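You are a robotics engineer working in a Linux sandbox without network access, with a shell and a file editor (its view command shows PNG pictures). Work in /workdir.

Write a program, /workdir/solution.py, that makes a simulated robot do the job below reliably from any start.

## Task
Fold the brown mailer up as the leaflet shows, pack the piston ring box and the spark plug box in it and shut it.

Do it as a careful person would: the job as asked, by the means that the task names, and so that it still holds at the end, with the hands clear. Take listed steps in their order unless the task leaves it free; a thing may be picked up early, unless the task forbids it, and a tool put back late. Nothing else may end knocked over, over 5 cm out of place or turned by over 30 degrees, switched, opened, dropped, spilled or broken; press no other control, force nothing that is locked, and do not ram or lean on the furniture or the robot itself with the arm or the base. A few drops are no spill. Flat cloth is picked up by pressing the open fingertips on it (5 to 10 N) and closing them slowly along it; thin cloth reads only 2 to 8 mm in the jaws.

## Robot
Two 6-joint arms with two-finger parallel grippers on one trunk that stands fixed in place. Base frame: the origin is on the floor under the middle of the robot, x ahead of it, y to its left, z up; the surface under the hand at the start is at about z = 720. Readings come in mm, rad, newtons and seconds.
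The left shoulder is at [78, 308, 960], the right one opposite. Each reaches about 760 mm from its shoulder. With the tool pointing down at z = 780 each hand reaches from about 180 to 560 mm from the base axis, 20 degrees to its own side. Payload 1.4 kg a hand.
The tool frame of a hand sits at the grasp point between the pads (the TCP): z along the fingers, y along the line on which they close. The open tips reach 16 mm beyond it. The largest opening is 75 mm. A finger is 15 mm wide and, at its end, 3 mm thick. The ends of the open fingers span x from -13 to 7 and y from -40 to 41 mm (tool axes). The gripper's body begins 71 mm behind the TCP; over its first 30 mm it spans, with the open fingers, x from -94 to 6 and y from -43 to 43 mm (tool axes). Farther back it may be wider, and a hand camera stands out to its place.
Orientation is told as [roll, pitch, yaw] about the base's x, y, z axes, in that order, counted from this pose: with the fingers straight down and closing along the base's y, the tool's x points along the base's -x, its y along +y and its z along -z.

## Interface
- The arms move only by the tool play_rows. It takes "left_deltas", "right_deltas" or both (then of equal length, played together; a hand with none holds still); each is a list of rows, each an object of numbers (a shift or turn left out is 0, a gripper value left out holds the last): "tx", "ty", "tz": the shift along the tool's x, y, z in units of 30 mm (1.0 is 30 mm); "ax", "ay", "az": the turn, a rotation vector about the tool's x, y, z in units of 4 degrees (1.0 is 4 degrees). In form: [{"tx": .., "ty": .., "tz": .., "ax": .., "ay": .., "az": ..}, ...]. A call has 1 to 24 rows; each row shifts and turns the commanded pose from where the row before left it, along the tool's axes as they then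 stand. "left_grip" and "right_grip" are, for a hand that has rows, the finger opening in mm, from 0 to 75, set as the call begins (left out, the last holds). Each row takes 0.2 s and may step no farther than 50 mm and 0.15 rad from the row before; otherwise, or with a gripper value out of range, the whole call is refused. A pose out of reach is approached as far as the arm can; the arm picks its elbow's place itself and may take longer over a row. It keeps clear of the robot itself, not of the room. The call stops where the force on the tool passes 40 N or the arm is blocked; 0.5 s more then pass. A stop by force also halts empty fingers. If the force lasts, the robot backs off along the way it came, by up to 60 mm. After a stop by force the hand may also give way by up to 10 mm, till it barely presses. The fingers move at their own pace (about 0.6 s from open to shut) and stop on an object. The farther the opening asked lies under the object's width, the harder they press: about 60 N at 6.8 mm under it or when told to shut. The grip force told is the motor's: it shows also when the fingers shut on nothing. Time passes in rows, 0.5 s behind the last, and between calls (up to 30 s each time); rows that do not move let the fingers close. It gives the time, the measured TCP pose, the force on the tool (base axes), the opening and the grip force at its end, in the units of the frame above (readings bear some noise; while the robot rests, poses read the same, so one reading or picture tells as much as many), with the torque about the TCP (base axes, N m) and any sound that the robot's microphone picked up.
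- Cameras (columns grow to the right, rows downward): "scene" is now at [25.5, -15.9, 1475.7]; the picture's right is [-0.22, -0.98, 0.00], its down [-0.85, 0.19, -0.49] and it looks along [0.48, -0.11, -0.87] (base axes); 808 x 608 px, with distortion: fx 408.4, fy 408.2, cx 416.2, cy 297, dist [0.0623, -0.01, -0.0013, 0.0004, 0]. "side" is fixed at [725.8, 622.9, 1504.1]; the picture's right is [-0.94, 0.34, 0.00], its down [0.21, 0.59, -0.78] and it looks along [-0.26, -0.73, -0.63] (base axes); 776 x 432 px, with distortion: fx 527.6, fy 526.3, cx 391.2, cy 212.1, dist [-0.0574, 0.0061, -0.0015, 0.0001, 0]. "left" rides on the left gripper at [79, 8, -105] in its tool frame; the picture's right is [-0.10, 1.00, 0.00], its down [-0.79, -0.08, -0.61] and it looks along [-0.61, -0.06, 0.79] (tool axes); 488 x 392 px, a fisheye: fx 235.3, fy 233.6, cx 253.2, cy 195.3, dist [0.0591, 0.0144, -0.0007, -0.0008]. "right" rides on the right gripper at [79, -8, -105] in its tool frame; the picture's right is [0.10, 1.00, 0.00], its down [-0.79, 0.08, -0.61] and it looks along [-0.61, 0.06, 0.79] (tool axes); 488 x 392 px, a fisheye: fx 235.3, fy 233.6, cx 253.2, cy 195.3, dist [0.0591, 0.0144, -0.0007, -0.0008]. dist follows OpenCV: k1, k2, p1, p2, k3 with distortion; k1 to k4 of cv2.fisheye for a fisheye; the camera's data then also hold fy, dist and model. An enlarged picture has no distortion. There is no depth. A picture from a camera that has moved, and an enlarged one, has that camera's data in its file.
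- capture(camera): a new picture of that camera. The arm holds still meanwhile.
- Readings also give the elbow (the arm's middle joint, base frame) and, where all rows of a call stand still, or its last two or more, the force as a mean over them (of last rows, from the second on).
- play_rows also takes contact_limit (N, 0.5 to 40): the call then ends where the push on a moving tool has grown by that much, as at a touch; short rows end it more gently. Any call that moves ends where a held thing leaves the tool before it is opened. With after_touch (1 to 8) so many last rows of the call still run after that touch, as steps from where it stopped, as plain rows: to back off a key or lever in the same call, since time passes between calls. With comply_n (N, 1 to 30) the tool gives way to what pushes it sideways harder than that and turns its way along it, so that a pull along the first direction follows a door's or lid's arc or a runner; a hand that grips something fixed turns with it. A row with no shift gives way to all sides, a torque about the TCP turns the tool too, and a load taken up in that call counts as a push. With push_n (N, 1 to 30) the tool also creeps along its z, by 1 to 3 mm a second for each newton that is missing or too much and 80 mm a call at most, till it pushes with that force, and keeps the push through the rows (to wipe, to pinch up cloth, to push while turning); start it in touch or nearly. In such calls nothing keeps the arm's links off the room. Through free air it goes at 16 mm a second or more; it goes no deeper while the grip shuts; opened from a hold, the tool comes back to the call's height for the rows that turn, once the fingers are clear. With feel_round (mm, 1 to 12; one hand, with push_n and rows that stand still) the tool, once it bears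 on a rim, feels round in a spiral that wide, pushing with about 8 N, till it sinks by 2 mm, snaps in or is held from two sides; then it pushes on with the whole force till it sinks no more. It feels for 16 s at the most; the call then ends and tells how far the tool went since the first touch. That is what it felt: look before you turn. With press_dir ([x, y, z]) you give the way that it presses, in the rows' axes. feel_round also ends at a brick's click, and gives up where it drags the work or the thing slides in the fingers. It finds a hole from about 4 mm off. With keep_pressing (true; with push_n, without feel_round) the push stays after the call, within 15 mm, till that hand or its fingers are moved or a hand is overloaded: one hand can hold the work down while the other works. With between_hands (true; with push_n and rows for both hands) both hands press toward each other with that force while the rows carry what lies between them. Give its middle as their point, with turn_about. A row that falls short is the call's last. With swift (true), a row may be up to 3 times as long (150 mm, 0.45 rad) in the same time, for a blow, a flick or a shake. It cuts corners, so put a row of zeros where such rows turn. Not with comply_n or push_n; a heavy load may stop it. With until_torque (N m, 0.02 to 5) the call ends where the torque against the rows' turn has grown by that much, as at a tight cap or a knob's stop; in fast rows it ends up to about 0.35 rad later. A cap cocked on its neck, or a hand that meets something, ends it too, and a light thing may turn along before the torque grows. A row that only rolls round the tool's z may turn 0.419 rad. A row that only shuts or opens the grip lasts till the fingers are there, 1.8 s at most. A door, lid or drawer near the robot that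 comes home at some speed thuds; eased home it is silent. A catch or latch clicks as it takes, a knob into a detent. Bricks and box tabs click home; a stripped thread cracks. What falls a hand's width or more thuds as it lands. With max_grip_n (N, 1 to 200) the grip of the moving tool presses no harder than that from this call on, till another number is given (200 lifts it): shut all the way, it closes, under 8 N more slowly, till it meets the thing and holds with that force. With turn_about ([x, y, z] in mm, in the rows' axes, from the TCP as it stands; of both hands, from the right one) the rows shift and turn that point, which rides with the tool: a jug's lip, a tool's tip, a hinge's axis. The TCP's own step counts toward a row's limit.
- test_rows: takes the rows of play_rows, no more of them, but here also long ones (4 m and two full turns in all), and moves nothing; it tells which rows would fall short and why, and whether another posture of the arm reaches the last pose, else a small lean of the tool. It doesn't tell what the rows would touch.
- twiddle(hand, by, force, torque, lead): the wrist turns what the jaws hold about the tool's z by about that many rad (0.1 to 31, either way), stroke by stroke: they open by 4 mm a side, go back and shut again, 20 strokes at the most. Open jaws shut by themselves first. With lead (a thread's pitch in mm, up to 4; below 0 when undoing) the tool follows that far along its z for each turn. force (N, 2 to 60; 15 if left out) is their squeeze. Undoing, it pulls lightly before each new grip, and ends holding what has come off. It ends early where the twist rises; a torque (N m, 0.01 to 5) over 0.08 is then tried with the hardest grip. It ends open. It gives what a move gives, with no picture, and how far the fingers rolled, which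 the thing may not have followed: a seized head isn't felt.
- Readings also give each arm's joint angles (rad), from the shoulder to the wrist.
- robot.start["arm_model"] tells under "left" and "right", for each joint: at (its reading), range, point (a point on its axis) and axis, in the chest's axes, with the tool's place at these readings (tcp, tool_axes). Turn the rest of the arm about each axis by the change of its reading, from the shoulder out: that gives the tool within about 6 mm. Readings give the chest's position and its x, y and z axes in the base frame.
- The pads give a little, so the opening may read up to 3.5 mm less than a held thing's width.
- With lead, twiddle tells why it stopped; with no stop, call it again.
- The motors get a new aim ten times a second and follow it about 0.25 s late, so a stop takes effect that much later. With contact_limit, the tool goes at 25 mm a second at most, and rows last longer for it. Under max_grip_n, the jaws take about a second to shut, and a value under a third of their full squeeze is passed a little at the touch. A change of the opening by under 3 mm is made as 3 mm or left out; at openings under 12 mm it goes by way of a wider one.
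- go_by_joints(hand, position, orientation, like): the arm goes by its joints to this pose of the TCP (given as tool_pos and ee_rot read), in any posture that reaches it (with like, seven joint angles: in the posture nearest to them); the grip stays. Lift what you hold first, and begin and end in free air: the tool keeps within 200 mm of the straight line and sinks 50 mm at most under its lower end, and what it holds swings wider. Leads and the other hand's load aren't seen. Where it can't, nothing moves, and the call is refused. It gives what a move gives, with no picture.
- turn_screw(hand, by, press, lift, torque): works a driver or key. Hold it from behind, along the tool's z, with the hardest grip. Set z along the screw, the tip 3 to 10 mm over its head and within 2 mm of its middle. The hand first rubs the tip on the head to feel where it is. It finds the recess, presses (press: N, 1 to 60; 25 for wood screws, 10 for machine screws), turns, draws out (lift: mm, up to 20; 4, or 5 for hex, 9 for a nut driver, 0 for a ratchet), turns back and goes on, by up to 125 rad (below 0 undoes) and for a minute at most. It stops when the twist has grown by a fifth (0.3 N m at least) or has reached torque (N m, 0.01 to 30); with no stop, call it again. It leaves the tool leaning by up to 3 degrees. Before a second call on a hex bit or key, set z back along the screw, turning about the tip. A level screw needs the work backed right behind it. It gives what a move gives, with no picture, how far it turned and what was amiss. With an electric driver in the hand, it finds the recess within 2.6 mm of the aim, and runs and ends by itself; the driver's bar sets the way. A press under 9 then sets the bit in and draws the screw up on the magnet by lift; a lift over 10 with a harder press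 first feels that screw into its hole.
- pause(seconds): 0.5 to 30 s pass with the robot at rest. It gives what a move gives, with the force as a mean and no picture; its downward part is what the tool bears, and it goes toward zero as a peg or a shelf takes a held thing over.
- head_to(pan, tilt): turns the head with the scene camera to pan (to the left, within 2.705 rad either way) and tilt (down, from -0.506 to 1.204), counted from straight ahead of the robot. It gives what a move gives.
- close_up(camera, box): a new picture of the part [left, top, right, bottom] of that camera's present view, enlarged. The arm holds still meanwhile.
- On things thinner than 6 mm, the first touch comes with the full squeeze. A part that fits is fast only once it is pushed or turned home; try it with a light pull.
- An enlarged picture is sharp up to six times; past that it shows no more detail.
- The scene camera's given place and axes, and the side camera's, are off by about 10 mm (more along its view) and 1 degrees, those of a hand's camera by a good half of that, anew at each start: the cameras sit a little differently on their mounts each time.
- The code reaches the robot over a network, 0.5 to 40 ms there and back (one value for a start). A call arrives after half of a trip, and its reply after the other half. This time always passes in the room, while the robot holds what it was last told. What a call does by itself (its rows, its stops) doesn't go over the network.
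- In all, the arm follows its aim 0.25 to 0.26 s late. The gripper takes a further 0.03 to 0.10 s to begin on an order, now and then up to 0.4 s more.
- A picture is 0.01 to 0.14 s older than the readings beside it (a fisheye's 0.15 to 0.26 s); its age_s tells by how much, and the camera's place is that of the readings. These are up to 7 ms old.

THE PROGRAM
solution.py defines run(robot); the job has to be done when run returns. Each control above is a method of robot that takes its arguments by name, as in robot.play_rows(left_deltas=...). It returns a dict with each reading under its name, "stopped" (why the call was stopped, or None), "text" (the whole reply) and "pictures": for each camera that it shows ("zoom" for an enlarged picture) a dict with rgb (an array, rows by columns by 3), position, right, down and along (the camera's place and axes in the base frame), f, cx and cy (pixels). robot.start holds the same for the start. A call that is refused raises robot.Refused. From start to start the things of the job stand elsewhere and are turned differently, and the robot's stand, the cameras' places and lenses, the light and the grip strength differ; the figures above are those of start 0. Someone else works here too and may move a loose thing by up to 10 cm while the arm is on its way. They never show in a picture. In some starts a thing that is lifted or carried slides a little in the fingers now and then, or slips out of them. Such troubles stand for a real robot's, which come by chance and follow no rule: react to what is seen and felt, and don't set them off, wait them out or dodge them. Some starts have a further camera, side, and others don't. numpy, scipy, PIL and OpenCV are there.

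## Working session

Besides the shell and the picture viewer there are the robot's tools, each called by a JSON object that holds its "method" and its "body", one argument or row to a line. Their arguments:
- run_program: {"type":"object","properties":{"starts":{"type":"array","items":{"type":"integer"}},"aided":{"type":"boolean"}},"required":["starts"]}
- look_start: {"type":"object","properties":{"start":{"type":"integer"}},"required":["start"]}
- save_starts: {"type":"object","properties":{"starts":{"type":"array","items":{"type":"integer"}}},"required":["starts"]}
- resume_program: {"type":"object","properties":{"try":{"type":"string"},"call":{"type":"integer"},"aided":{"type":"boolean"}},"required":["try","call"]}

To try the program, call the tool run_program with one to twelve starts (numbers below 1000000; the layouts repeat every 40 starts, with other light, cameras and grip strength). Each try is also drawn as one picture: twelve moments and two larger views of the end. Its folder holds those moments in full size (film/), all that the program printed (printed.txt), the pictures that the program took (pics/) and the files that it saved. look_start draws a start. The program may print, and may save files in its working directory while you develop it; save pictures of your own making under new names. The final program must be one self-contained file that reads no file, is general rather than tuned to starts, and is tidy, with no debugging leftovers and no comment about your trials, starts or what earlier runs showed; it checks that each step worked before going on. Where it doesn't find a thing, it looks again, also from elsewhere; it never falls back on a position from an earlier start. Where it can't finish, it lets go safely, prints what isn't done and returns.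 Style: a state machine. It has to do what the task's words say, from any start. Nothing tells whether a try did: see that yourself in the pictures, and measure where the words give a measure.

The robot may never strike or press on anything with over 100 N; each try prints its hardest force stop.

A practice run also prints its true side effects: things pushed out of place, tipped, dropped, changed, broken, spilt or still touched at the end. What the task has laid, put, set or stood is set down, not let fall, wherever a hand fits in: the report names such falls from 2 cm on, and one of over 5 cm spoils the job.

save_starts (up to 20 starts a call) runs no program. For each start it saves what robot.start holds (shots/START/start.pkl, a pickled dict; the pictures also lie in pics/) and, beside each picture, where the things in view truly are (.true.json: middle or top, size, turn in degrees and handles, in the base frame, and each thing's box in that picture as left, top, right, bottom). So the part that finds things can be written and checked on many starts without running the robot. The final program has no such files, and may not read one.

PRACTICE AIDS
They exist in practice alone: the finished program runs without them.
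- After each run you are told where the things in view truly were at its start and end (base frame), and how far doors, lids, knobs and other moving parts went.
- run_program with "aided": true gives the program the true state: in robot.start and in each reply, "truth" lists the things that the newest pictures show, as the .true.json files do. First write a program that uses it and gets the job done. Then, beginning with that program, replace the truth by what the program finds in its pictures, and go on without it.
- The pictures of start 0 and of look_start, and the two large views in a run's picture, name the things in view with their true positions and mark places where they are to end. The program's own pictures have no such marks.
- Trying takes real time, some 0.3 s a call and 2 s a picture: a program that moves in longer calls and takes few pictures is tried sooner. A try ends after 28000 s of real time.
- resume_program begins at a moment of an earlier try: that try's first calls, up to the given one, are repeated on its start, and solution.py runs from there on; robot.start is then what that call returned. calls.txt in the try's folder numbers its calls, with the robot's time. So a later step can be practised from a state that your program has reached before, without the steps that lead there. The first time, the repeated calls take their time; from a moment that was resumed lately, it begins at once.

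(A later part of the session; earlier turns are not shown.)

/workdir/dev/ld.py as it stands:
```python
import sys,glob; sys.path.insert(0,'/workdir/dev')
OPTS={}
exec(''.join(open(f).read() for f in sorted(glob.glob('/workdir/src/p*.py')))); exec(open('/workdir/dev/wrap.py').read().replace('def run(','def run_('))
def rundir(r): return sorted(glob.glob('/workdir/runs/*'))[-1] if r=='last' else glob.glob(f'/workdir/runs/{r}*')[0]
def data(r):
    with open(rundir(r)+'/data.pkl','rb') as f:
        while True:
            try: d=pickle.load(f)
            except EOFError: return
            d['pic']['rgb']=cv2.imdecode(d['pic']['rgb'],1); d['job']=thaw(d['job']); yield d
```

```bash
cd /workdir && cat src/p3_sight.py
```

```text
# ------------------------------------------------------------------ pictures

@dataclass
class Camera:
    """A pinhole (enlarged pictures) or a fisheye (the hands' own pictures)."""
    picture: dict
    position: np.ndarray
    axes: np.ndarray

    @classmethod
    def of(cls, picture):
        return cls(picture, vec(*picture["position"]), np.transpose([picture[key] for key in ("right", "down", "along")]))

    def carried(self, shift, turned):
        return Camera(self.picture, turned @ self.position + shift, turned @ self.axes)

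    def seen_from(self, origin, axes):
        return self.carried(-axes.T @ origin, axes.T)

    def adjusted(self, change):
        return Camera(self.picture, self.position + change[:3], about(change[3:], 1) @ self.axes)

    def project(self, points):
        lens, local = self.picture, (points - self.position) @ self.axes
        if lens.get("model") == "fisheye":
            radius = np.linalg.norm(local[..., :2], axis=-1) + 1e-9
            angle = np.arctan2(radius, local[..., 2])
            scale = angle * np.polyval([*lens["dist"][::-1], 1], angle ** 2) / radius
        else:
            scale = 1 / np.maximum(local[..., 2], 1)
        return local[..., :2] * scale[..., None] * (lens["f"], lens.get("fy", lens["f"])) + (lens["cx"], lens["cy"])

    def sees(self, points):
        pixels, size = self.project(points), vec(*self.picture["rgb"].shape[1::-1])
        return (abs(pixels - size / 2) < size / 2 - 5).all(-1) & (unit(points - self.position) @ self.axes[:, 2] > 0.42)

    def across(self, points, tangents, outward):
        """For points of edges: their pixels, the edges' normals there, and how a shift moves them along those."""
        pixels = self.project(points)
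        slopes = np.stack([self.project(points + 0.1 * axis) - pixels for axis in (X, Y, Z)], -1) * 10
        normals = unit(np.einsum("nij,nj->ni", slopes, tangents)[:, ::-1] * (1, -1))
        gains = np.einsum("ni,nij->nj", normals, slopes)
        signs = np.sign((gains * outward).sum(1))[:, None]
        return pixels, normals * signs, gains * signs


def sample(image, pixels):
    if not pixels.size:
        return np.zeros(pixels.shape[:-1] + image.shape[2:], np.float32)
    return cv2.remap(image, pixels.astype(np.float32), None, cv2.INTER_LINEAR, borderMode=cv2.BORDER_REPLICATE)


def profiles(image, pixels, normals, offsets):
    return sample(image, pixels[:, None] + normals[:, None] * offsets[:, None])


def smooth(picture):
    return cv2.GaussianBlur(picture["rgb"].astype(np.float32), (0, 0), 0.7)


def colour_cast(picture):
    """What grey looks like to a camera; most of the room is grey."""
    pixels = smooth(picture)[::4, ::4].reshape(-1, 3)
    pixels = pixels[pixels.min(1) > np.percentile(pixels.min(1), 55)]
    return np.median(pixels / pixels.mean(1, keepdims=True), axis=0).astype(np.float32)


def best_offsets(strengths, slopes, offsets, spreads):
    """Along each normal the likeliest edge: where its slope is steepest, and its strength."""
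    rows, last = np.arange(len(strengths)), len(offsets) - 2
    best = np.clip((strengths * np.exp(-0.5 * (offsets / spreads[:, None]) ** 2)).argmax(1), 1, last)
    found = strengths[rows, best]
    for _ in range(4):
        best = np.clip(best + np.argmax([slopes[rows, best + step] for step in (-1, 0, 1)], axis=0) - 1, 1, last)
    before, peak, after = (slopes[rows, best + step] for step in (-1, 0, 1))
    misses = offsets[best] + 0.25 * np.clip((before - after) / np.minimum(before - 2 * peak + after, -1e-6), -2, 2)
    return misses, np.maximum(found, strengths[rows, best])


def robust_step(jacobian, misses, weights, scales, prior, away):
    """The change that best explains the misses, given a prior `away` from here; and its information matrix."""
    change = np.zeros(len(away))
    for grace in (3, 1.7, 1, 1):
        trust = weights / scales ** 2 / (1 + ((misses - jacobian @ change) / (grace * scales)) ** 2) ** 2
        information = jacobian.T @ (jacobian * trust[:, None]) + prior
        change = np.linalg.solve(information, jacobian.T @ (trust * misses) + prior @ away)
    return change, information


def finger_outline():
    """Points and tangents of the open fingers' outline as their own camera sees it, and its outward side."""
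    outline = np.array([(6, 22.6, -48), (6, 15.1, -30), (6, 7.55, -12), (6, 4.66, 4), (6, 2.57, 15.5), (6, 0, 15.5),
                        (-5.5, 0, 15.5), (-19, 0, 0), (-28.8, 0, -15), (-38.8, 0, -30), (-45.8, 0, -40)]) + 38.2 * Y
    points = np.vstack([start + (end - start) * (np.arange(count)[:, None] + 0.5) / count
                        for start, end, count in zip(outline, outline[1:], (6, 6, 6, 5, 2, 3, 6, 6, 6, 3))])
    tangents = np.repeat(unit(np.diff(outline, axis=0)), (6, 6, 6, 5, 2, 3, 6, 6, 6, 3), axis=0)
    return np.vstack([points, points * (1, -1, 1)]), np.vstack([tangents, tangents * (-1, 1, -1)])


def fit_mount(camera):
    """Corrects a hand camera's place in its tool's frame by the dark outline of the open fingers."""
    points, tangents = finger_outline()
    grey, change = smooth(camera.picture).mean(2), np.zeros(6)
    for spread in (16, 12, 7, 4, 3, 3):
        now = camera.adjusted(change)
        pixels, normals, gains = now.across(points, tangents, np.cross(points - now.position, tangents))
        offsets = np.arange(-spread, spread + 0.1, 0.5)
        rises = profiles(grey, pixels, normals, offsets + 1) - profiles(grey, pixels, normals, offsets - 1)
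        misses, rises = best_offsets(rises, rises, offsets, np.full(len(points), spread))
        jacobian = -np.c_[gains, np.radians(np.cross(points - now.position, gains))]
        prior = np.diag(np.repeat([4.0, 0.45], 3) ** -2)
        change += robust_step(jacobian, misses, (rises > 10) / 3, max(0.7, spread / 4), prior, -change)[0]
    return camera.adjusted(change), np.mean((abs(misses) < 0.7) & (rises > 10))


# ------------------------------------------------------------------ seeing the mailer

def blank_edges():
    """Points along the cuts and folds: their panel, their place and outward normal, and the panel beyond a fold."""
    found = []
    loops = [(index, panel.outline, 1) for index, panel in enumerate(PANELS.values())] + [(0, slot, -1) for slot in SLOTS]
    for index, outline, facing in loops:
        ends = np.roll(outline, -1, 0)
        winding = facing * np.sign((outline * ends[:, ::-1] * (1, -1)).sum())
        for start, end in zip(outline, ends):
            count = max(1, int(np.linalg.norm(end - start) / 4.5))
            normal = winding * unit(end - start)[::-1] * (1, -1)
            for point in start + (end - start) * (np.arange(count)[:, None] + 0.5) / count:
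                beyond = panel_at(point + normal)
                if beyond < 0 and not ("inner" in NAMES[index] and abs(point[1]) < 12):
                    found += [(index, *point, face * CARD / 2, *normal, 0, -1) for face in (1, -1)]
                elif beyond >= 0 and PANELS[NAMES[beyond]].parent == NAMES[index]:
                    found.append((index, *point, 0, *normal, 0, beyond))
    found = np.array(found)
    return found[:, 0].astype(int), found[:, 1:4], found[:, 4:7], found[:, 7].astype(int)


EDGE_PANELS, EDGE_POINTS, EDGE_NORMALS, EDGE_BEYOND = blank_edges()


def lineage(name):
    return [name, *lineage(PANELS[name].parent)] if name else []


CARRIES = np.array([[hinge in lineage(name) for hinge in NAMES[1:]] for name in NAMES])

# The unknowns: the head camera's error, the mailer's place and hinges, and the arms' lasting and passing errors.
HEAD, PLACE, HINGES = slice(0, 6), slice(6, 9), slice(9, 25)
ZEROS = {"left": slice(25, 31), "right": slice(31, 37)}
SLACK = {"left": slice(37, 43), "right": slice(43, 49)}
SLACK_SPREAD = vec(0.25, 0.3, 0.35, 0.45, 0.45, 0.55)


def hinge_index(name):
    return HINGES.start + NAMES.index(name) - 1


def mailer_of(state):
    x, y, yaw = state[PLACE]
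    return Mailer(vec(x, y, BENCH), yaw, dict(zip(NAMES[1:], state[HINGES])))


def arm_error(state, name):
    return np.radians(state[ZEROS[name]] + state[SLACK[name]])


class Shape:
    """The mailer's panels in the base frame."""

    def __init__(self, mailer):
        frames = panel_frames(mailer.angles).values()
        self.axes = mailer.axes @ np.array([axes for axes, _ in frames])
        self.origins = mailer.to_base(np.array([shift for _, shift in frames]))

    def hits(self, eye, points):
        """For each panel and point, how far beyond the point the ray from the eye meets the panel."""
        start = np.einsum("ki,kij->kj", eye - self.origins, self.axes)[:, None]
        rays = unit(points - eye) @ self.axes
        lengths = -start[..., 2] / (rays[..., 2] + 1e-9)
        met = panel_at(start[..., :2] + lengths[..., None] * rays[..., :2]) == np.arange(len(NAMES))[:, None]
        return np.where(met & (lengths > 0), lengths - np.linalg.norm(points - eye, axis=1), np.inf)


def screened(eye, points, balls):
    """Which points are hidden by a ball."""
    rays, centres = unit(points - eye), balls[:, :3] - eye
    along = np.clip(rays @ centres.T, 0, np.linalg.norm(points - eye, axis=1)[:, None])
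    return ((centres ** 2).sum(1) - 2 * along * (rays @ centres.T) + along ** 2 < balls[:, 3] ** 2).any(1)


@dataclass
class Edges:
    """Points where a picture should show an edge of the card."""
    panels: np.ndarray
    points: np.ndarray
    pixels: np.ndarray
    normals: np.ndarray
    gains: np.ndarray
    free: np.ndarray        # no card lies behind the edge
    dark: np.ndarray        # beyond the edge comes a gap or the dark flutes of a cut
    weights: np.ndarray


class View:
    """One picture, from the head (without `arm`) or from a hand, and what the robot hides in it."""

    def __init__(self, camera, cast, balls, arm=None):
        self.given, self.balls, self.arm = camera, balls, arm
        self.joints = arm and arm.joints() - arm.offset
        self.colours = smooth(camera.picture) / cast
        self.tones = np.dstack([np.maximum(self.colours[..., 0] - self.colours[..., 2], 0), self.colours[..., 0]])

    def camera(self, state):
        if not self.arm:
            return self.given.adjusted(state[HEAD])
        return self.given.carried(*links(self.arm.name, self.joints + arm_error(state, self.arm.name))[:2])

    def edges(self, state, among=slice(None)):
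        camera, shape = self.camera(state), Shape(mailer_of(state))
        panels, flat, beyond = EDGE_PANELS[among], EDGE_POINTS[among], EDGE_BEYOND[among]
        axes = shape.axes[panels]
        points = np.einsum("nij,nj->ni", axes, flat) + shape.origins[panels]
        normals, onward = (np.einsum("nij,nj->ni", shape.axes[owners], EDGE_NORMALS[among]) for owners in (panels, beyond))
        faces, tangents = axes[..., 2] * np.sign(flat[:, 2:]), np.cross(normals, axes[..., 2])
        to_eye = unit(camera.position - points)
        sideways = unit(np.cross(tangents, to_eye))

        def dot(first, second):
            return (first * second).sum(1)

        fold, face_seen, cut_seen = beyond >= 0, dot(faces, to_eye) > 0, dot(normals, to_eye) > 0
        outward = sideways * np.sign(dot(sideways, np.where((face_seen | fold)[:, None], normals, -faces)))[:, None]
        points = points + outward * fold[:, None] * CARD / 2
        band = abs(dot(faces, outward)) * CARD * cut_seen
        keep = np.flatnonzero(np.where(fold, dot(onward, outward) < -0.05, face_seen | cut_seen) & camera.sees(points)
                              & (abs(dot(tangents, to_eye)) < 0.97))
        own = np.arange(len(NAMES))[:, None]
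        own = (own == panels[keep]) | (own == beyond[keep])
        inner = shape.hits(camera.position, (points - 2.5 * outward)[keep])
        outer = shape.hits(camera.position, (points + 2.0 * outward)[keep])
        near, far = (np.isinf(shape.hits(camera.position, (points + (by + band)[:, None] * outward)[keep]).min(0)) for by in (1, 6))
        pixels, normals, gains = camera.across(points[keep], tangents[keep], outward[keep])
        scale = np.linalg.norm(gains, axis=1)
        free, dark = near & far, near | ((band[keep] * scale > 1.2) & (abs(EDGE_NORMALS[among][keep, 1]) > 0.6))
        good = (np.isfinite(inner.min(0)) & (np.where(own, np.inf, np.minimum(inner, outer)).min(0) > -2)
                & (dark | (face_seen | fold)[keep]) & ~screened(camera.position, points[keep], self.balls))
        weights = np.clip(scale * np.sqrt(1 - dot(tangents, to_eye)[keep] ** 2), 0, 1) * (0.3 + 0.4 * dark + 0.3 * free)
        pixels = pixels + 0.6 * normals * free[:, None]
        return Edges(*(values[good] for values in (panels[keep], points[keep], pixels, normals, gains, free, dark, weights)))

    def strengths(self, edges, reach):
        """How much the picture looks like each edge at offsets along its normal; about 1 where it does."""
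        offsets = np.arange(-np.ceil(reach) - 3, np.ceil(reach) + 3.1, 0.5)
        along = edges.normals[:, ::-1] * (1.5, -1.5)
        both = sum(profiles(self.tones, edges.pixels + by * along, edges.normals, offsets) for by in (-1, 0, 1)) / 3
        free = edges.free[:, None]
        tone = np.where(free, both[..., 0], both[..., 1])
        level, drops = np.maximum(tone[:, :-12], tone[:, 2:-10]) + 8, tone[:, 4:-8] - tone[:, 8:-4]
        drops = np.where(edges.dark[:, None], np.maximum(drops, 0), abs(drops))
        bare = np.clip(1.8 - 3 * tone[:, 12:] / level, 0, 1)
        on_card = np.clip(8 * both[:, :-12, 0] / (both[:, :-12, 1] + 10) - 0.7, 0, 1)
        return drops / level * np.where(free, 2.2 * bare, 3.5) * on_card, drops, offsets[6:-6]

    def agreement(self, edges, reach=1):
        return np.minimum(self.strengths(edges, reach)[0].max(1), 1)

    def score(self, state, among=slice(None), reach=1):
        edges = self.edges(state, among)
        return edges.weights @ (self.agreement(edges, reach) - 0.4)

    def jacobian(self, state, edges):
        """How far each unknown moves each edge along its normal in the picture."""
        def turning(axes, pivots):
            return np.radians(np.einsum("nki,ki->nk", np.cross(edges.points[:, None] - pivots, edges.gains[:, None]), axes))

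        mailer, jacobian = mailer_of(state), np.zeros((len(edges.points), len(state)))
        shape, hinges = Shape(mailer), list(PANELS.values())[1:]
        axes, pivots = (np.einsum("kij,kj->ki", shape.axes[1:], [getattr(hinge, key) for hinge in hinges]) for key in ("axis", "pivot"))
        jacobian[:, HINGES] = turning(axes, pivots + shape.origins[1:]) * CARRIES[edges.panels]
        jacobian[:, PLACE] = np.c_[edges.gains[:, :2], turning(Z[None], mailer.centre[None])]
        if self.arm:
            name = self.arm.name
            pivots, axes = links(name, self.joints + arm_error(state, name))[2:]
            jacobian[:, ZEROS[name]] = jacobian[:, SLACK[name]] = -turning(axes, pivots)
        else:
            jacobian[:, HEAD] = -np.c_[edges.gains, turning(np.eye(3), np.tile(self.camera(state).position, (3, 1)))]
        return jacobian


class Belief:
    """A Kalman filter over the unknowns, corrected by the mailer's edges in pictures."""

    def __init__(self):
        self.state = np.zeros(49)
        zeros = vec(1.2, 1.2, 1.5, 2.5, 2.5, 2.5)
        spreads = np.r_[np.full(3, 7), np.full(3, 0.7), np.full(3, 10), np.full(16, 0.5), zeros, zeros, SLACK_SPREAD, SLACK_SPREAD]
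        self.covariance = np.diag(spreads ** 2)

    def spread(self, index):
        return np.sqrt(self.covariance.diagonal()[index])

    def expect(self, index, value, spread):
        """Forgets what was known of some unknowns."""
        self.state[index] = value
        self.covariance[index] = self.covariance[:, index] = 0
        self.loosen(index, spread)

    def loosen(self, index, spread):
        index = np.arange(len(self.state))[index]
        self.covariance[index, index] += np.square(spread)

    def refine(self, view, state, doubts):
        """Draws the model's edges to the picture's, searching as far as the shares `doubts` of the prior allow."""
        prior = np.linalg.inv(self.covariance)
        for doubt in doubts:
            edges = view.edges(state)
            jacobian = view.jacobian(state, edges)
            spreads = np.clip(doubt * np.sqrt(((jacobian @ self.covariance) * jacobian).sum(1)), 1.5, 20)
            misses, strengths = best_offsets(*view.strengths(edges, 2 * spreads.max(initial=1)), spreads)
            weights = edges.weights * np.clip(2 * strengths - 0.5, 0, 1) * (abs(misses) < 2.5 * spreads) / 6
            change, information = robust_step(jacobian, misses, weights, spreads / 2, prior, self.state - state)
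            state = state + change
        return state, information

    def scan(self, view, state):
        """Tries each doubtful hinge through its range, from the floor outward."""
        state = state.copy()
        for column, name in enumerate(NAMES[1:]):
            index, among = hinge_index(name), CARRIES[EDGE_PANELS, column] | (EDGE_BEYOND == column + 1)
            spread = self.spread(index)
            if spread < 3:
                continue
            lever = np.hypot(*np.ptp(EDGE_POINTS[among, :2] * abs(np.cross(PANELS[name].axis, Z))[:2], axis=0))
            angles = self.state[index] + steps(-3 * spread, 3 * spread, 150 / lever)
            merits = []
            for state[index] in angles:
                merits.append(view.score(state, among, 2) / 2 - 0.5 * ((state[index] - self.state[index]) / spread) ** 2)
            state[index] = angles[np.argmax(merits)]
        return state

    def fit(self, view, state=None):
        """The best explanation of a picture, its information matrix, and the share of the edges that agree."""
        def merit(found):
            away = found[0] - self.state
            return view.score(found[0]) / 2 - 0.5 * away @ np.linalg.solve(self.covariance, away)

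        best = self.refine(view, self.state if state is None else state, (1.5, 1, 0.6, 0.3, 0.1, 0, 0))
        for _ in range(2):
            scanned = self.scan(view, best[0])
            if abs(scanned - best[0]).max() < 3:
                break
            best = max(best, self.refine(view, scanned, (0.2, 0.1, 0, 0)), key=merit)
        edges = view.edges(best[0])
        return *best, edges.weights @ (view.agreement(edges) > 0.5) / (edges.weights.sum() + 10)

    def accept(self, state, information):
        self.state, self.covariance = state, np.linalg.inv(information)

    def search(self, view):
        """Looks for the mailer, folded as believed, all over the bench; the best places first."""
        camera, cell = view.camera(self.state), 4
        grid = bench_grid(cell)
        red, green, blue = np.moveaxis(sample(view.colours, camera.project(grid)), -1, 0)
        brown = (red - blue) / (red + green + blue + 25)
        known = camera.sees(grid) & ~screened(camera.position, grid.reshape(-1, 3), view.balls).reshape(brown.shape)
        card = (np.clip((brown - 0.075) * 30, -1, 1) * known).astype(np.float32)
        patch = np.stack(np.meshgrid(*[np.arange(-300, 301, cell)] * 2, 0), -1)[:, :, 0]
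        believed, found = mailer_of(self.state), []
        for yaw in range(-180, 180, 5):
            shape = Shape(replace(believed, yaw=yaw))
            inner = np.isfinite(shape.hits(camera.position, (patch + believed.centre).reshape(-1, 3)).min(0))
            inner = inner.reshape(patch.shape[:2]).astype(np.float32)
            matches = cv2.filter2D(card, -1, 2 * inner - cv2.dilate(inner, np.ones((11, 11))), borderType=cv2.BORDER_CONSTANT)
            found.append((matches.max(), *grid.reshape(-1, 3)[matches.argmax(), :2], yaw))
        return [vec(*place[1:]) for place in sorted(found, reverse=True)[:3]]


# ------------------------------------------------------------------ seeing the boxes and the bench

def cuboid_edges():
    """For the twelve edges of a unit cube: five points on each, and the normals of the two faces that meet there."""
    normals = np.array([(first * np.eye(3)[axis - 1], second * np.eye(3)[axis - 2], np.eye(3)[axis])
                        for axis, first, second in product(range(3), (1, -1), (1, -1))])
    points = (normals[:, None, 0] + normals[:, None, 1]) / 2 + normals[:, None, 2] * np.linspace(-0.4, 0.4, 5)[:, None]
    return points, normals[:, :2]


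CUBE_POINTS, CUBE_FACES = cuboid_edges()
BLEED = 0.8         # pixels by which a box's colour spreads beyond its outline


def tint(colours, parcel):
    """How surely colours are a box's own, from 0 to 1."""
    red, green, blue = np.moveaxis(colours / (colours.sum(-1, keepdims=True) + 25), -1, 0)
    return np.clip((green - red - 0.03) * 20 if parcel.green else (np.minimum(red, green) - blue - 0.13) * 15, 0, 1)


def parcel_scores(view, camera, parcel, places, width):
    """How well a box's outline fits the picture at each place (x, y, z, yaw), looking `width` pixels to both sides."""
    centres, axes = places[:, :3], Rotation.from_euler("z", places[:, 3:], True).as_matrix()
    points = np.einsum("hij,epj->hepi", axes, CUBE_POINTS * parcel.size) + centres[:, None, None]
    faces = (np.einsum("hij,efj,hei->hef", axes, CUBE_FACES, camera.position - points[:, :, 2]) > 0).sum(2)[..., None]
    pixels = camera.project(points)
    normals = unit(pixels[:, :, 3:4] - pixels[:, :, 1:2])[..., ::-1] * (1, -1)
    normals = normals * np.sign(((pixels - camera.project(centres)[:, None, None]) * normals).sum(-1, keepdims=True))
    inner, outer = (sample(view.colours, (pixels + by * normals).reshape(len(places), -1, 2)).reshape(*pixels.shape[:3], 3)
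                    for by in (BLEED - width, BLEED + width))
    contrast = np.tanh(np.linalg.norm(inner - outer, axis=-1) / (0.4 * np.maximum(inner, outer).sum(-1) + 20) * 2)
    seen = ~screened(camera.position, points[:, :, 2].reshape(-1, 3), view.balls).reshape(faces.shape) & camera.sees(points)
    lengths = np.linalg.norm(pixels[:, :, 4] - pixels[:, :, 0], axis=-1)[..., None] * (faces > 0)
    fits = np.where(faces == 1, contrast + tint(inner, parcel) - 1.5 * tint(outer, parcel), 0.6 * contrast)
    return (fits * seen * lengths).sum((1, 2)) / (5 * lengths.sum((1, 2)))


def fit_parcel(view, camera, parcel, reach, twist=90):
    """The box at the best place within `reach` and `twist` of where it is believed to be, and how well it fits there.

    A hand's camera is near enough to tell by the box's size how high it lies, too.
    """
    place, ray = vec(*parcel.centre, parcel.yaw), parcel.centre - camera.position
    scale, moves = camera.picture["f"] / np.linalg.norm(ray), np.eye(4)
    moves[2, :3] = ray / ray[2] * bool(view.arm)
    for span, step, rise, swing, notch in ((reach, 4, 6, twist, 10), (4, 1.5, 6, 10, 3.5), (1.5, 0.5, 2, 3, 1)):
        shifts, rises = steps(-span, span, step), steps(-rise, rise, 1.5 * step) if view.arm else [0]
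        places = place + np.array(list(product(shifts, shifts, rises, steps(-swing, swing, notch)))) @ moves
        scores = parcel_scores(view, camera, parcel, places, max(1.3, 0.8 * step * scale))
        place = places[scores.argmax()]
    return replace(parcel, centre=place[:3], yaw=place[3]), scores.max()


def bench_grid(cell, height=0.0):
    return np.stack(np.meshgrid(np.arange(-150, 1050, cell), np.arange(-800, 600, cell), BENCH + height), -1)[:, :, 0]


def search_parcel(view, camera, parcel):
    """The best fit of a box among the patches of its colour on the bench."""
    grid = bench_grid(2, parcel.size[2] / 2)
    own = (tint(sample(view.colours, camera.project(grid)), parcel) > 0.5) & camera.sees(grid) & (grid[..., 0] < 900)
    count, _, sizes, middles = cv2.connectedComponentsWithStats(cv2.dilate(own.astype(np.uint8), np.ones((5, 5))))
    patches = sorted(range(1, count), key=lambda patch: -sizes[patch, cv2.CC_STAT_AREA])[:4]
    fits = [fit_parcel(view, camera, replace(parcel, centre=grid[int(middles[patch, 1]), int(middles[patch, 0])]), 28)
            for patch in patches if sizes[patch, cv2.CC_STAT_AREA] > 60]
    return max(fits, key=lambda fit: fit[1], default=(parcel, 0))


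def find_bench_edge(view, camera, on_bench):
    """The bench's front edge as (inward normal, offset): the innermost long line before the things on the bench."""
    light, lines = np.log(view.colours.sum(2) + 20), []
    for angle in np.arange(-65, 20, 0.5):
        normal, along = heading(angle), heading(angle + 90)
        nearest = (on_bench @ normal).min()
        offsets = np.arange(nearest - 300, nearest - 10, 2.0)
        points = offsets[:, None, None] * normal + (on_bench[0] @ along + np.arange(-700, 700, 12))[:, None] * along + BENCH * Z
        seen = camera.sees(points) & (points[..., 0] > 225)
        profile = sample(light, camera.project(points))
        rises = np.clip((profile[4:] - profile[:-4]) / 0.15, -1, 1) * seen[2:-2]
        scores = rises.sum(1) / (seen[2:-2].sum(1) + 15)
        lines.append((scores.max(), normal, offsets[2:-2][np.flatnonzero(scores >= scores.max() - 0.3 * abs(scores.max()))[-1]] - 2))
    return max(lines, key=lambda line: line[0])
```

```bash
cd /workdir && cat dev/wrap.py; cat dev/dryall.py; cp -r src src_ctx15_start
```

```text
import sys,os,pickle,glob,time,types,json
sys.path.insert(0,'/workdir/dev')
import lab as OLD
np.set_printoptions(precision=1,suppress=True,linewidth=200)
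LONG={v:k for k,v in OLD.SHORT.items()}
class Tap:
    "counts calls, keeps truth, saves pictures with their context"
    def __init__(s,robot,n=0): s.r=robot; s.Refused=robot.Refused; s.start=robot.start; s.n=n; s.fresh={}; s.job=None; s.last=robot.start
    def __getattr__(s,name):
        def f(**kw):
            s.n+=1; r=getattr(s.r,name)(**kw)
            for l in r['text'].split('\n'):
                if any(w in l for w in('sound','heard','out of reach','click','thud')): print(f'   [{s.n}] TEXT',l[:200])
            if r.get('stopped'): print(f'   [{s.n}] STOP',r['stopped'])
            if 'left_tool_pos' in r: s.last=r
            if name=='play_rows' and s.job:
              for a in [a for a in s.job.arms.values() if a.name+'_deltas' in kw]:
                a.read(r); A=s.job.mailer.axes if s.job.mailer else np.eye(3); o=s.job.mailer.centre if s.job.mailer else 0
                with open('log.txt','a') as fh: print(f"[{s.n}] {a.name[0]} n{len(kw[a.name+'_deltas'])} goal",(a.goal.point-o)@A,'ff',a.goal.force@A,'miss',a.miss()@A,'rot',np.degrees(turn_vector(a.goal.axes@a.spot().axes.T))@A,'F',np.array(r[a.name+'_ft_force'])@A,'g',a.gap,r[a.name+'_grip_force'],'| lead',np.degrees(a.lead),'lack',np.degrees(a.wanted-a.joints()),file=fh)
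            if r.get('pictures') and name in('capture','close_up'):
                s.fresh={t['name']:t for t in r.get('truth',[])}
                for k,c in r['pictures'].items():
                    j=s.job; c=dict(c); c['rgb']=cv2.imencode('.png',c['rgb'])[1]
                    with open('data.pkl','ab') as fh: pickle.dump(dict(n=s.n,name=name,kw=kw,pic=c,truth=s.fresh,state=j.state,job=freeze(j)),fh)
            return r
        return f
class P(pickle.Pickler):
    def persistent_id(s,o):
        if isinstance(o,Tap): return 'tap'
        if isinstance(o,type) and globals().get(o.__name__) is o and o.__module__==Tap.__module__: return 'C'+o.__name__
def freeze(o):
    import io,copyreg
    def enc(x,memo):
        if id(x) in memo: return memo[id(x)]
        if isinstance(x,Tap): return None
        if type(x).__module__==Tap.__module__:
            d=memo[id(x)]={'__class':type(x).__name__}; d.update({k:enc(v,memo) for k,v in vars(x).items()}); return d
        if type(x) is dict: return {k:(np.zeros(v.shape[:2]+(0,),np.uint8) if k=='rgb' else enc(v,memo)) for k,v in x.items()}
        if type(x) in(list,tuple): return type(x)(enc(v,memo) for v in x)
        return x
    return pickle.dumps(enc(o,{}))
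def thaw(b):
    def dec(x,memo):
        if id(x) in memo: return memo[id(x)]
        if type(x) is dict and '__class' in x:
            o=memo[id(x)]=object.__new__(globals()[x['__class']]); o.__dict__.update({k:dec(v,memo) for k,v in x.items() if k!='__class'}); return o
        if type(x) is dict: return {k:dec(v,memo) for k,v in x.items()}
        if type(x) in(list,tuple): return type(x)(dec(v,memo) for v in x)
        return x
    return dec(pickle.loads(b),{})
def angles_text(A): return ' '.join(f"{OLD.SHORT[k]}={v:.0f}" for k,v in A.items() if abs(v)>1.5)
def overlay(view,state,k=1.0):
    im=cv2.resize((255*(view.given.picture['rgb'][...,::-1]/255.)**.7).astype(np.uint8),None,fx=k,fy=k,interpolation=cv2.INTER_CUBIC)
    e=view.edges(state); a=view.agreement(e)
    for u,f,g,dk in zip(e.pixels,e.free,a,e.dark): cv2.circle(im,tuple(((u+.5)*k*8-4).astype(int)),10 if dk else 6,((0,255,0) if f else (255,255,0)) if g>.5 else ((0,0,255) if f else (255,0,255)),-1,cv2.LINE_AA,3)
    return im
def truth_text(s,compare=False):
    T=s.robot.fresh; m=T.get('brown mailer'); A={k:T['brown mailer '+k]['now'] for k in NAMES[1:] if 'brown mailer '+k in T}; B=s.mailer.angles
    t=f"box {m['centre'][0]:.0f},{m['centre'][1]:.0f},{m['centre'][2]-721:.0f} {m['yaw']:.0f} t{m['tilt']} | " if m else ''
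    if not T: return f"est {s.mailer.centre[0]:.0f},{s.mailer.centre[1]:.0f} {s.mailer.yaw:.0f} | "+angles_text(B)
    for k in ('piston ring box','spark plug box'):
        if m and k in T and np.linalg.norm(np.subtract(T[k]['centre'],m['centre']))<160: t+=f"{k[:5]} {(np.subtract(T[k]['centre'],(*m['centre'][:2],720))@about(Z,m['yaw']))} {wrapped(T[k]['yaw']-m['yaw']-90,180):.0f} | "
    if A.get('left inner wall',0)>90 and A.get('right inner wall',0)>90: A={k:v for k,v in A.items() if k.split()[-1] in('lid','wing','flap') or k in('front wall','back wall')}
    return t+' '.join(f"{OLD.SHORT[k]}={v:.0f}"+(f"[{B[k]:.0f}]" if compare and abs(B[k]-v)>(1.5 if k in('back wall','front wall') else 5) else '') for k,v in A.items() if abs(v)>2.5 or compare and abs(B[k]-v)>5)
def explain(s,view,needed=GOOD_SHARE,orig=Watcher.explain,fit=Belief.fit):
    got=[]; Belief.fit=lambda b,v:got.append(fit(b,v)) or got[0]; a=view.arm
    def tip(st): tcp,ax=links(a.name,view.joints+arm_error(st,a.name))[:2]; return mailer_of(st).from_base(tcp+ax@TIP)
    old=s.belief.state.copy()
    if a: old[SLACK[a.name]]=np.degrees(a.offset)-old[ZEROS[a.name]]
    ok=orig(s,view,needed); Belief.fit=fit; st,_,share=got[0]
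    cv2.imwrite(f"v{s.robot.n:03d}_{s.state}_{a.name if a else 'scene'}.jpg",overlay(view,st,1.5 if a else 1))
    if a:
        t=f"[{s.robot.n}] sight {a.name[0]} {share:.2f} corr {tip(st)-tip(old)}"
        if not ok or abs(tip(st)-tip(old)).max()>7: print(t)
        else: print(t,file=open('log.txt','a'))
    else: print(f"[{s.robot.n}] LOOK {share:.2f}",truth_text(s,True) if s.mailer else '')
    return ok
Watcher.explain=explain
def peek(s,tag='',side=False):
    if OPTS['mode']!='aid': return
    if side and not hasattr(s,'sidecam'): s.sidecam={k:v for k,v in s.call('capture',camera='side')['pictures']['side'].items() if k!='rgb'}
    if side:
        u=OLD.project(s.sidecam,s.mailer.to_base(vec(0,0,50)))[0]; h=60; im=s.call('close_up',camera='side',box=[int(u[0]-h*1.33),int(u[1]-h),int(u[0]+h*1.33),int(u[1]+h)])['pictures']['zoom']['rgb']
    else: im=s.head_view(s.mailer.to_base(vec(0,10,40)),150).given.picture['rgb']
    cv2.imwrite(f"v{s.robot.n:03d}_{tag}_peek.jpg",im[...,::-1]); print(f'[{s.robot.n}] peek {tag}',truth_text(s))
Job.peek=peek
def tell(s,arm,tag=''):
    m=s.mailer; print(f'   [{s.robot.n}] {tag} {arm.name[0]} goal',m.from_base(arm.goal.point),'miss',arm.miss()@m.axes,'F',np.array(s.robot.last[arm.name+'_ft_force'])@m.axes,'gap',arm.gap,s.robot.last.get(arm.name+'_grip_force'))
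Job.tell=tell
exec(open('/workdir/dev/exp.py').read())
def patch(job):
    for p,b in zip(job.parcels,(-19,34)): p.berth=b
    job.clicks=getattr(job,'clicks',0); job.stage=getattr(job,'stage',job.state if job.state in STAGES else STAGES[0])
    for a in job.arms.values():
        if not hasattr(a,'slack'): a.slack=BACKLASH*np.clip(a.lead/PLAY,-1,1)
def run(robot):
    import builtins
    def quiet(*a,file=None):
        t=' '.join(map(str,a))
        if file: return builtins.print(t,file=file)
        with open('trace.txt','a') as f: builtins.print(t,file=f)
        if OPTS.get('quiet') is None or t.startswith(('Setback','Not done','The ')): builtins.print(f'[{tap.n}] '*t.startswith('Setback')+t)
    globals().update(print=quiet,PATIENCE=int(OPTS.get('patience',0)))
    if OPTS['src']:
        src=glob.glob(f"/workdir/runs/{OPTS['src']}*")[0]; job=thaw(pickle.load(open(src+'/state.pkl','rb'))[OPTS['call']]); tap=job.robot=Tap(robot,OPTS['call']); patch(job)
        if OPTS['state']: job.state=OPTS['state']
        if 'target' in OPTS: x,y,a=eval(OPTS['target']); job.target=Mailer(vec(x,y,720),a)
    else:
        tap=Tap(robot); job=Job(tap)
    tap.job=job; hist={}; step=type(job).step
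    def logged(s):
        hist[tap.n]=freeze(s); pickle.dump(hist,open('state.pkl','wb'))
        stamp=f"{time.strftime('%H:%M:%S')} t={tap.last['clock']:.0f} cpu={time.process_time():.0f}"
        if s.state==OPTS.get('stop'): print(f'== [{tap.n}] stop before',s.state,stamp); raise SystemExit
        if s.state=='park' and tap.n<40: print('edge',bearing(s.edge[0]).round(1),round(s.edge[1]),'target',s.target.centre,[(p.centre.round(),round(p.yaw)) for p in s.parcels])
        print(f'== [{tap.n}]',s.state,stamp); return step(s)
    type(job).step=logged
    try: job.run()
    except SystemExit: pass
    builtins.print('END',tap.n,job.state,time.strftime('%H:%M:%S'),f'cpu={time.process_time():.0f}')
Job.note=lambda s,*a:print(f'   [{s.robot.n}]',*a)
"""dryall.py STARTS [--from STATE] [--stop STATE] [--target x,y] [-v]: whole job against a perfect robot with true places"""
import sys; from lay import *
A=sys.argv[1:]; V='-v' in A; A=[a for a in A if a!='-v']; O={}
while len(A)>1 and A[-2].startswith('--'): O[A[-2][2:]]=A[-1]; A=A[:-2]
EDG=json.load(open('/workdir/dev/edges.json'))
class Fake:
    Refused=ZeroDivisionError
    def __init__(s,start): s.start=start; s.n=0; s.rows=0; s.worst={}
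    def bind(s,job): s.job=job; s.gaps={a.name:a.gap for a in job.arms.values()}; s.pose={a.name:a.sent for a in job.arms.values()}
    def reply(s):
        r={'stopped':None,'text':'click'}
        for a in s.job.arms.values():
            q=a.wanted-a.bending(a.wanted,a.load); p,R=links(a.name,q)[:2]
            r.update({a.name+'_tool_pos':p,a.name+'_ee_rot':Rotation.from_matrix(R@POINTING_DOWN).as_euler('xyz'),a.name+'_finger_gap':s.gaps[a.name]})
        return r
    def go_by_joints(s,hand,position,orientation,like): s.pose[hand]=vec(*position),Rotation.from_euler('xyz',orientation).as_matrix()@POINTING_DOWN; return s.reply()
    def play_rows(s,**kw):
        s.n+=1; job=s.job
        for a in job.arms.values():
            if a.name+'_grip' in kw:
                s.gaps[a.name]=g=kw[a.name+'_grip']
                for p in job.parcels:
                    if g==0 and kw['max_grip_n']==14 and np.linalg.norm(p.centre-a.goal.point)<30: s.gaps[a.name]=abs(a.goal.axes[:,1]@about(Z,p.yaw))@p.size; s.cam=(p,p.yaw-bearing(a.goal.axes[:,1]))
                if g==0 and kw['max_grip_n']==40: s.gaps[a.name]=2.5
                if g==75 and getattr(s,'cam',None): s.cam[0].yaw=s.cam[1]+bearing(a.goal.axes[:,1]); s.cam=None
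            if a.name+'_deltas' not in kw: continue
            p,R=s.pose[a.name]; mg=tr=og=bk=999; o=job.other(a); ob=arm_balls(o.name,solve(o.name,*s.pose[o.name])[0],s.gaps[o.name]); both=o.name+'_deltas' in kw
            for d in kw[a.name+'_deltas']:
                s.rows+=1; g=lambda k:d.get(k,0); p=p+R@vec(g('tx'),g('ty'),g('tz'))*30; R=R@turn(np.radians(vec(g('ax'),g('ay'),g('az'))*4))
                q,m=solve(a.name,p,R); b=arm_balls(a.name,q,s.gaps[a.name]); mg=min(mg,m); tr=min(tr,gap_to_trunk(b)); og=min(og,999 if both else gap_between(b,ob)); bk=min(bk,job.gap_to_back(b))
            s.pose[a.name]=p,R; b=arm_balls(a.name,a.wanted,s.gaps[a.name]); z=(b[18:,2]-b[18:,3]).min()-720; mg=min(mg,a.margin(a.goal))
            fr=sys._getframe(); names=[]
            while fr: names.append(fr.f_code.co_name); fr=fr.f_back
            who=next(n for n in names if n not in('play_rows','call','play_together','play','move','work','settle','set_grip','drive'))
            for k,v,lim in(('reach',mg*100,int(O.get('lim',6))),('trunk',tr,8),('arms',og,10),('back',bk,0),('z',z,4)):
                if v<lim:
                    key=(job.state,k,a.name[0],who); s.worst[key]=min(s.worst.get(key,999),round(v))
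            if V: print(f"  [{s.n}] {job.state} {who} {a.name[0]} n{len(kw[a.name+'_deltas'])} reach {mg:.2f} trunk {tr:.0f} other {og:.0f} z {z:.0f}",job.mailer.from_base(a.goal.point))
        return s.reply()
    def __getattr__(s,k):
        if k=='cam': raise AttributeError
        return lambda **kw: s.reply()
class FV:
    balls=None
    def camera(s,*a): return None
import ld; G=ld.Job.run.__globals__; G['fit_parcel']=lambda v,c,p,*r:(p,1.)
class Dry(Job):
    def __init__(s,robot,n):
        Body.__init__(s,robot); s.belief=Belief(); s.n=n; T=layout(n); s.log=[]
        s.parcels=[Parcel(k,vec(*z),g,b,vec(*T[k]['centre']),T[k]['yaw']) for k,z,g,b in(('piston ring box',(66,55,16),True,-19),('spark plug box',(85,24,20),False,34))]
        s.state,s.stage='find',STAGES[0]; s.target=s.pinning=None; m=T['brown mailer']; s.belief.state[PLACE]=*m['centre'][:2],m['yaw']; s.adopt()
    def survey(s):
        for a in s.arms.values(): s.go_by_joints(a,rest_spot(a.name))
        for a in s.arms.values(): s.calibrate(a)
        a,o=EDG[str(s.n)]; s.edge=heading(a),o
    def find(s):
        r=Job.find(s)
        if 'target' in O: x,y,*a=eval(O['target']); s.target=Mailer(vec(x,y,720),a[0] if a else -90)
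        return r
    def sight(s,*a,**k):
        if s.state=='shut' and s.mailer.angles['lid']>80: s.expect({'back wall':90})
        return FV()
    def slide_flat(s):
        c=s.mailer; p=Job.slide_flat(s); s.log.append(f'leg{np.linalg.norm(p.centre-c.centre):.0f}/{p.yaw-c.yaw:.0f}'); return p
    def push(s,side,hinge,stroke,aim,goal,e): Job.push(s,side,hinge,stroke,aim,goal,e); s.expect({hinge:80 if 'tuck' in hinge else goal}); 'back ear' in hinge and s.expect({'front wall':70}); hinge=='back wall' and aim>130 and s.expect({'left back ear':-15,'right back ear':-15})
    def carry(s,p,g,pl): s.log.append(f"{p.name[0]}{g[0].name[0]}{g[2]}>{pl.point[0]:.0f},{pl.point[1]:.0f}"); Job.carry(s,p,g,pl)
    def shove_nearer(s,p): c=p.centre.copy(); Job.shove_nearer(s,p); s.log.append(p.name[0]+f'SHOVE{(p.centre-c)[:2].round()}')
    def put_in(s,p,a): s.log.append('in '+a.name[0]); Job.put_in(s,p,a)
    def tuck_in(s,side): s.log.append(f'shut {side}'); Job.tuck_in(s,side)
    def look(s):
        if s.state=='shut': s.expect({'lid':90})
for k in('peek','look_at_parcels','look_at_parcel','tell','note','search_mailer','sight_parcel'): setattr(Dry,k,lambda *a,**k:None)
for n in map(int,A):
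    r=Fake(pickle.load(open(f'/workdir/shots/{n}/start.pkl','rb'))); job=Dry(r,n); r.bind(job); t=time.time(); err=''
    try:
        while job.state not in('done',O.get('stop')): job.state=job.step()
    except Setback as e: err=f'SETBACK {job.state}: {e}'
    print(n,f"e{EDG[str(n)][1]:.0f}",job.target and job.target.centre[:2].round(),' '.join(job.log),f'| {r.n}c {r.rows}r {time.time()-t:.0f}s',err)
    if r.worst: print('     ','; '.join(f"{k[0]}/{k[3]} {k[2]} {k[1]} {v}" for k,v in r.worst.items()))
```

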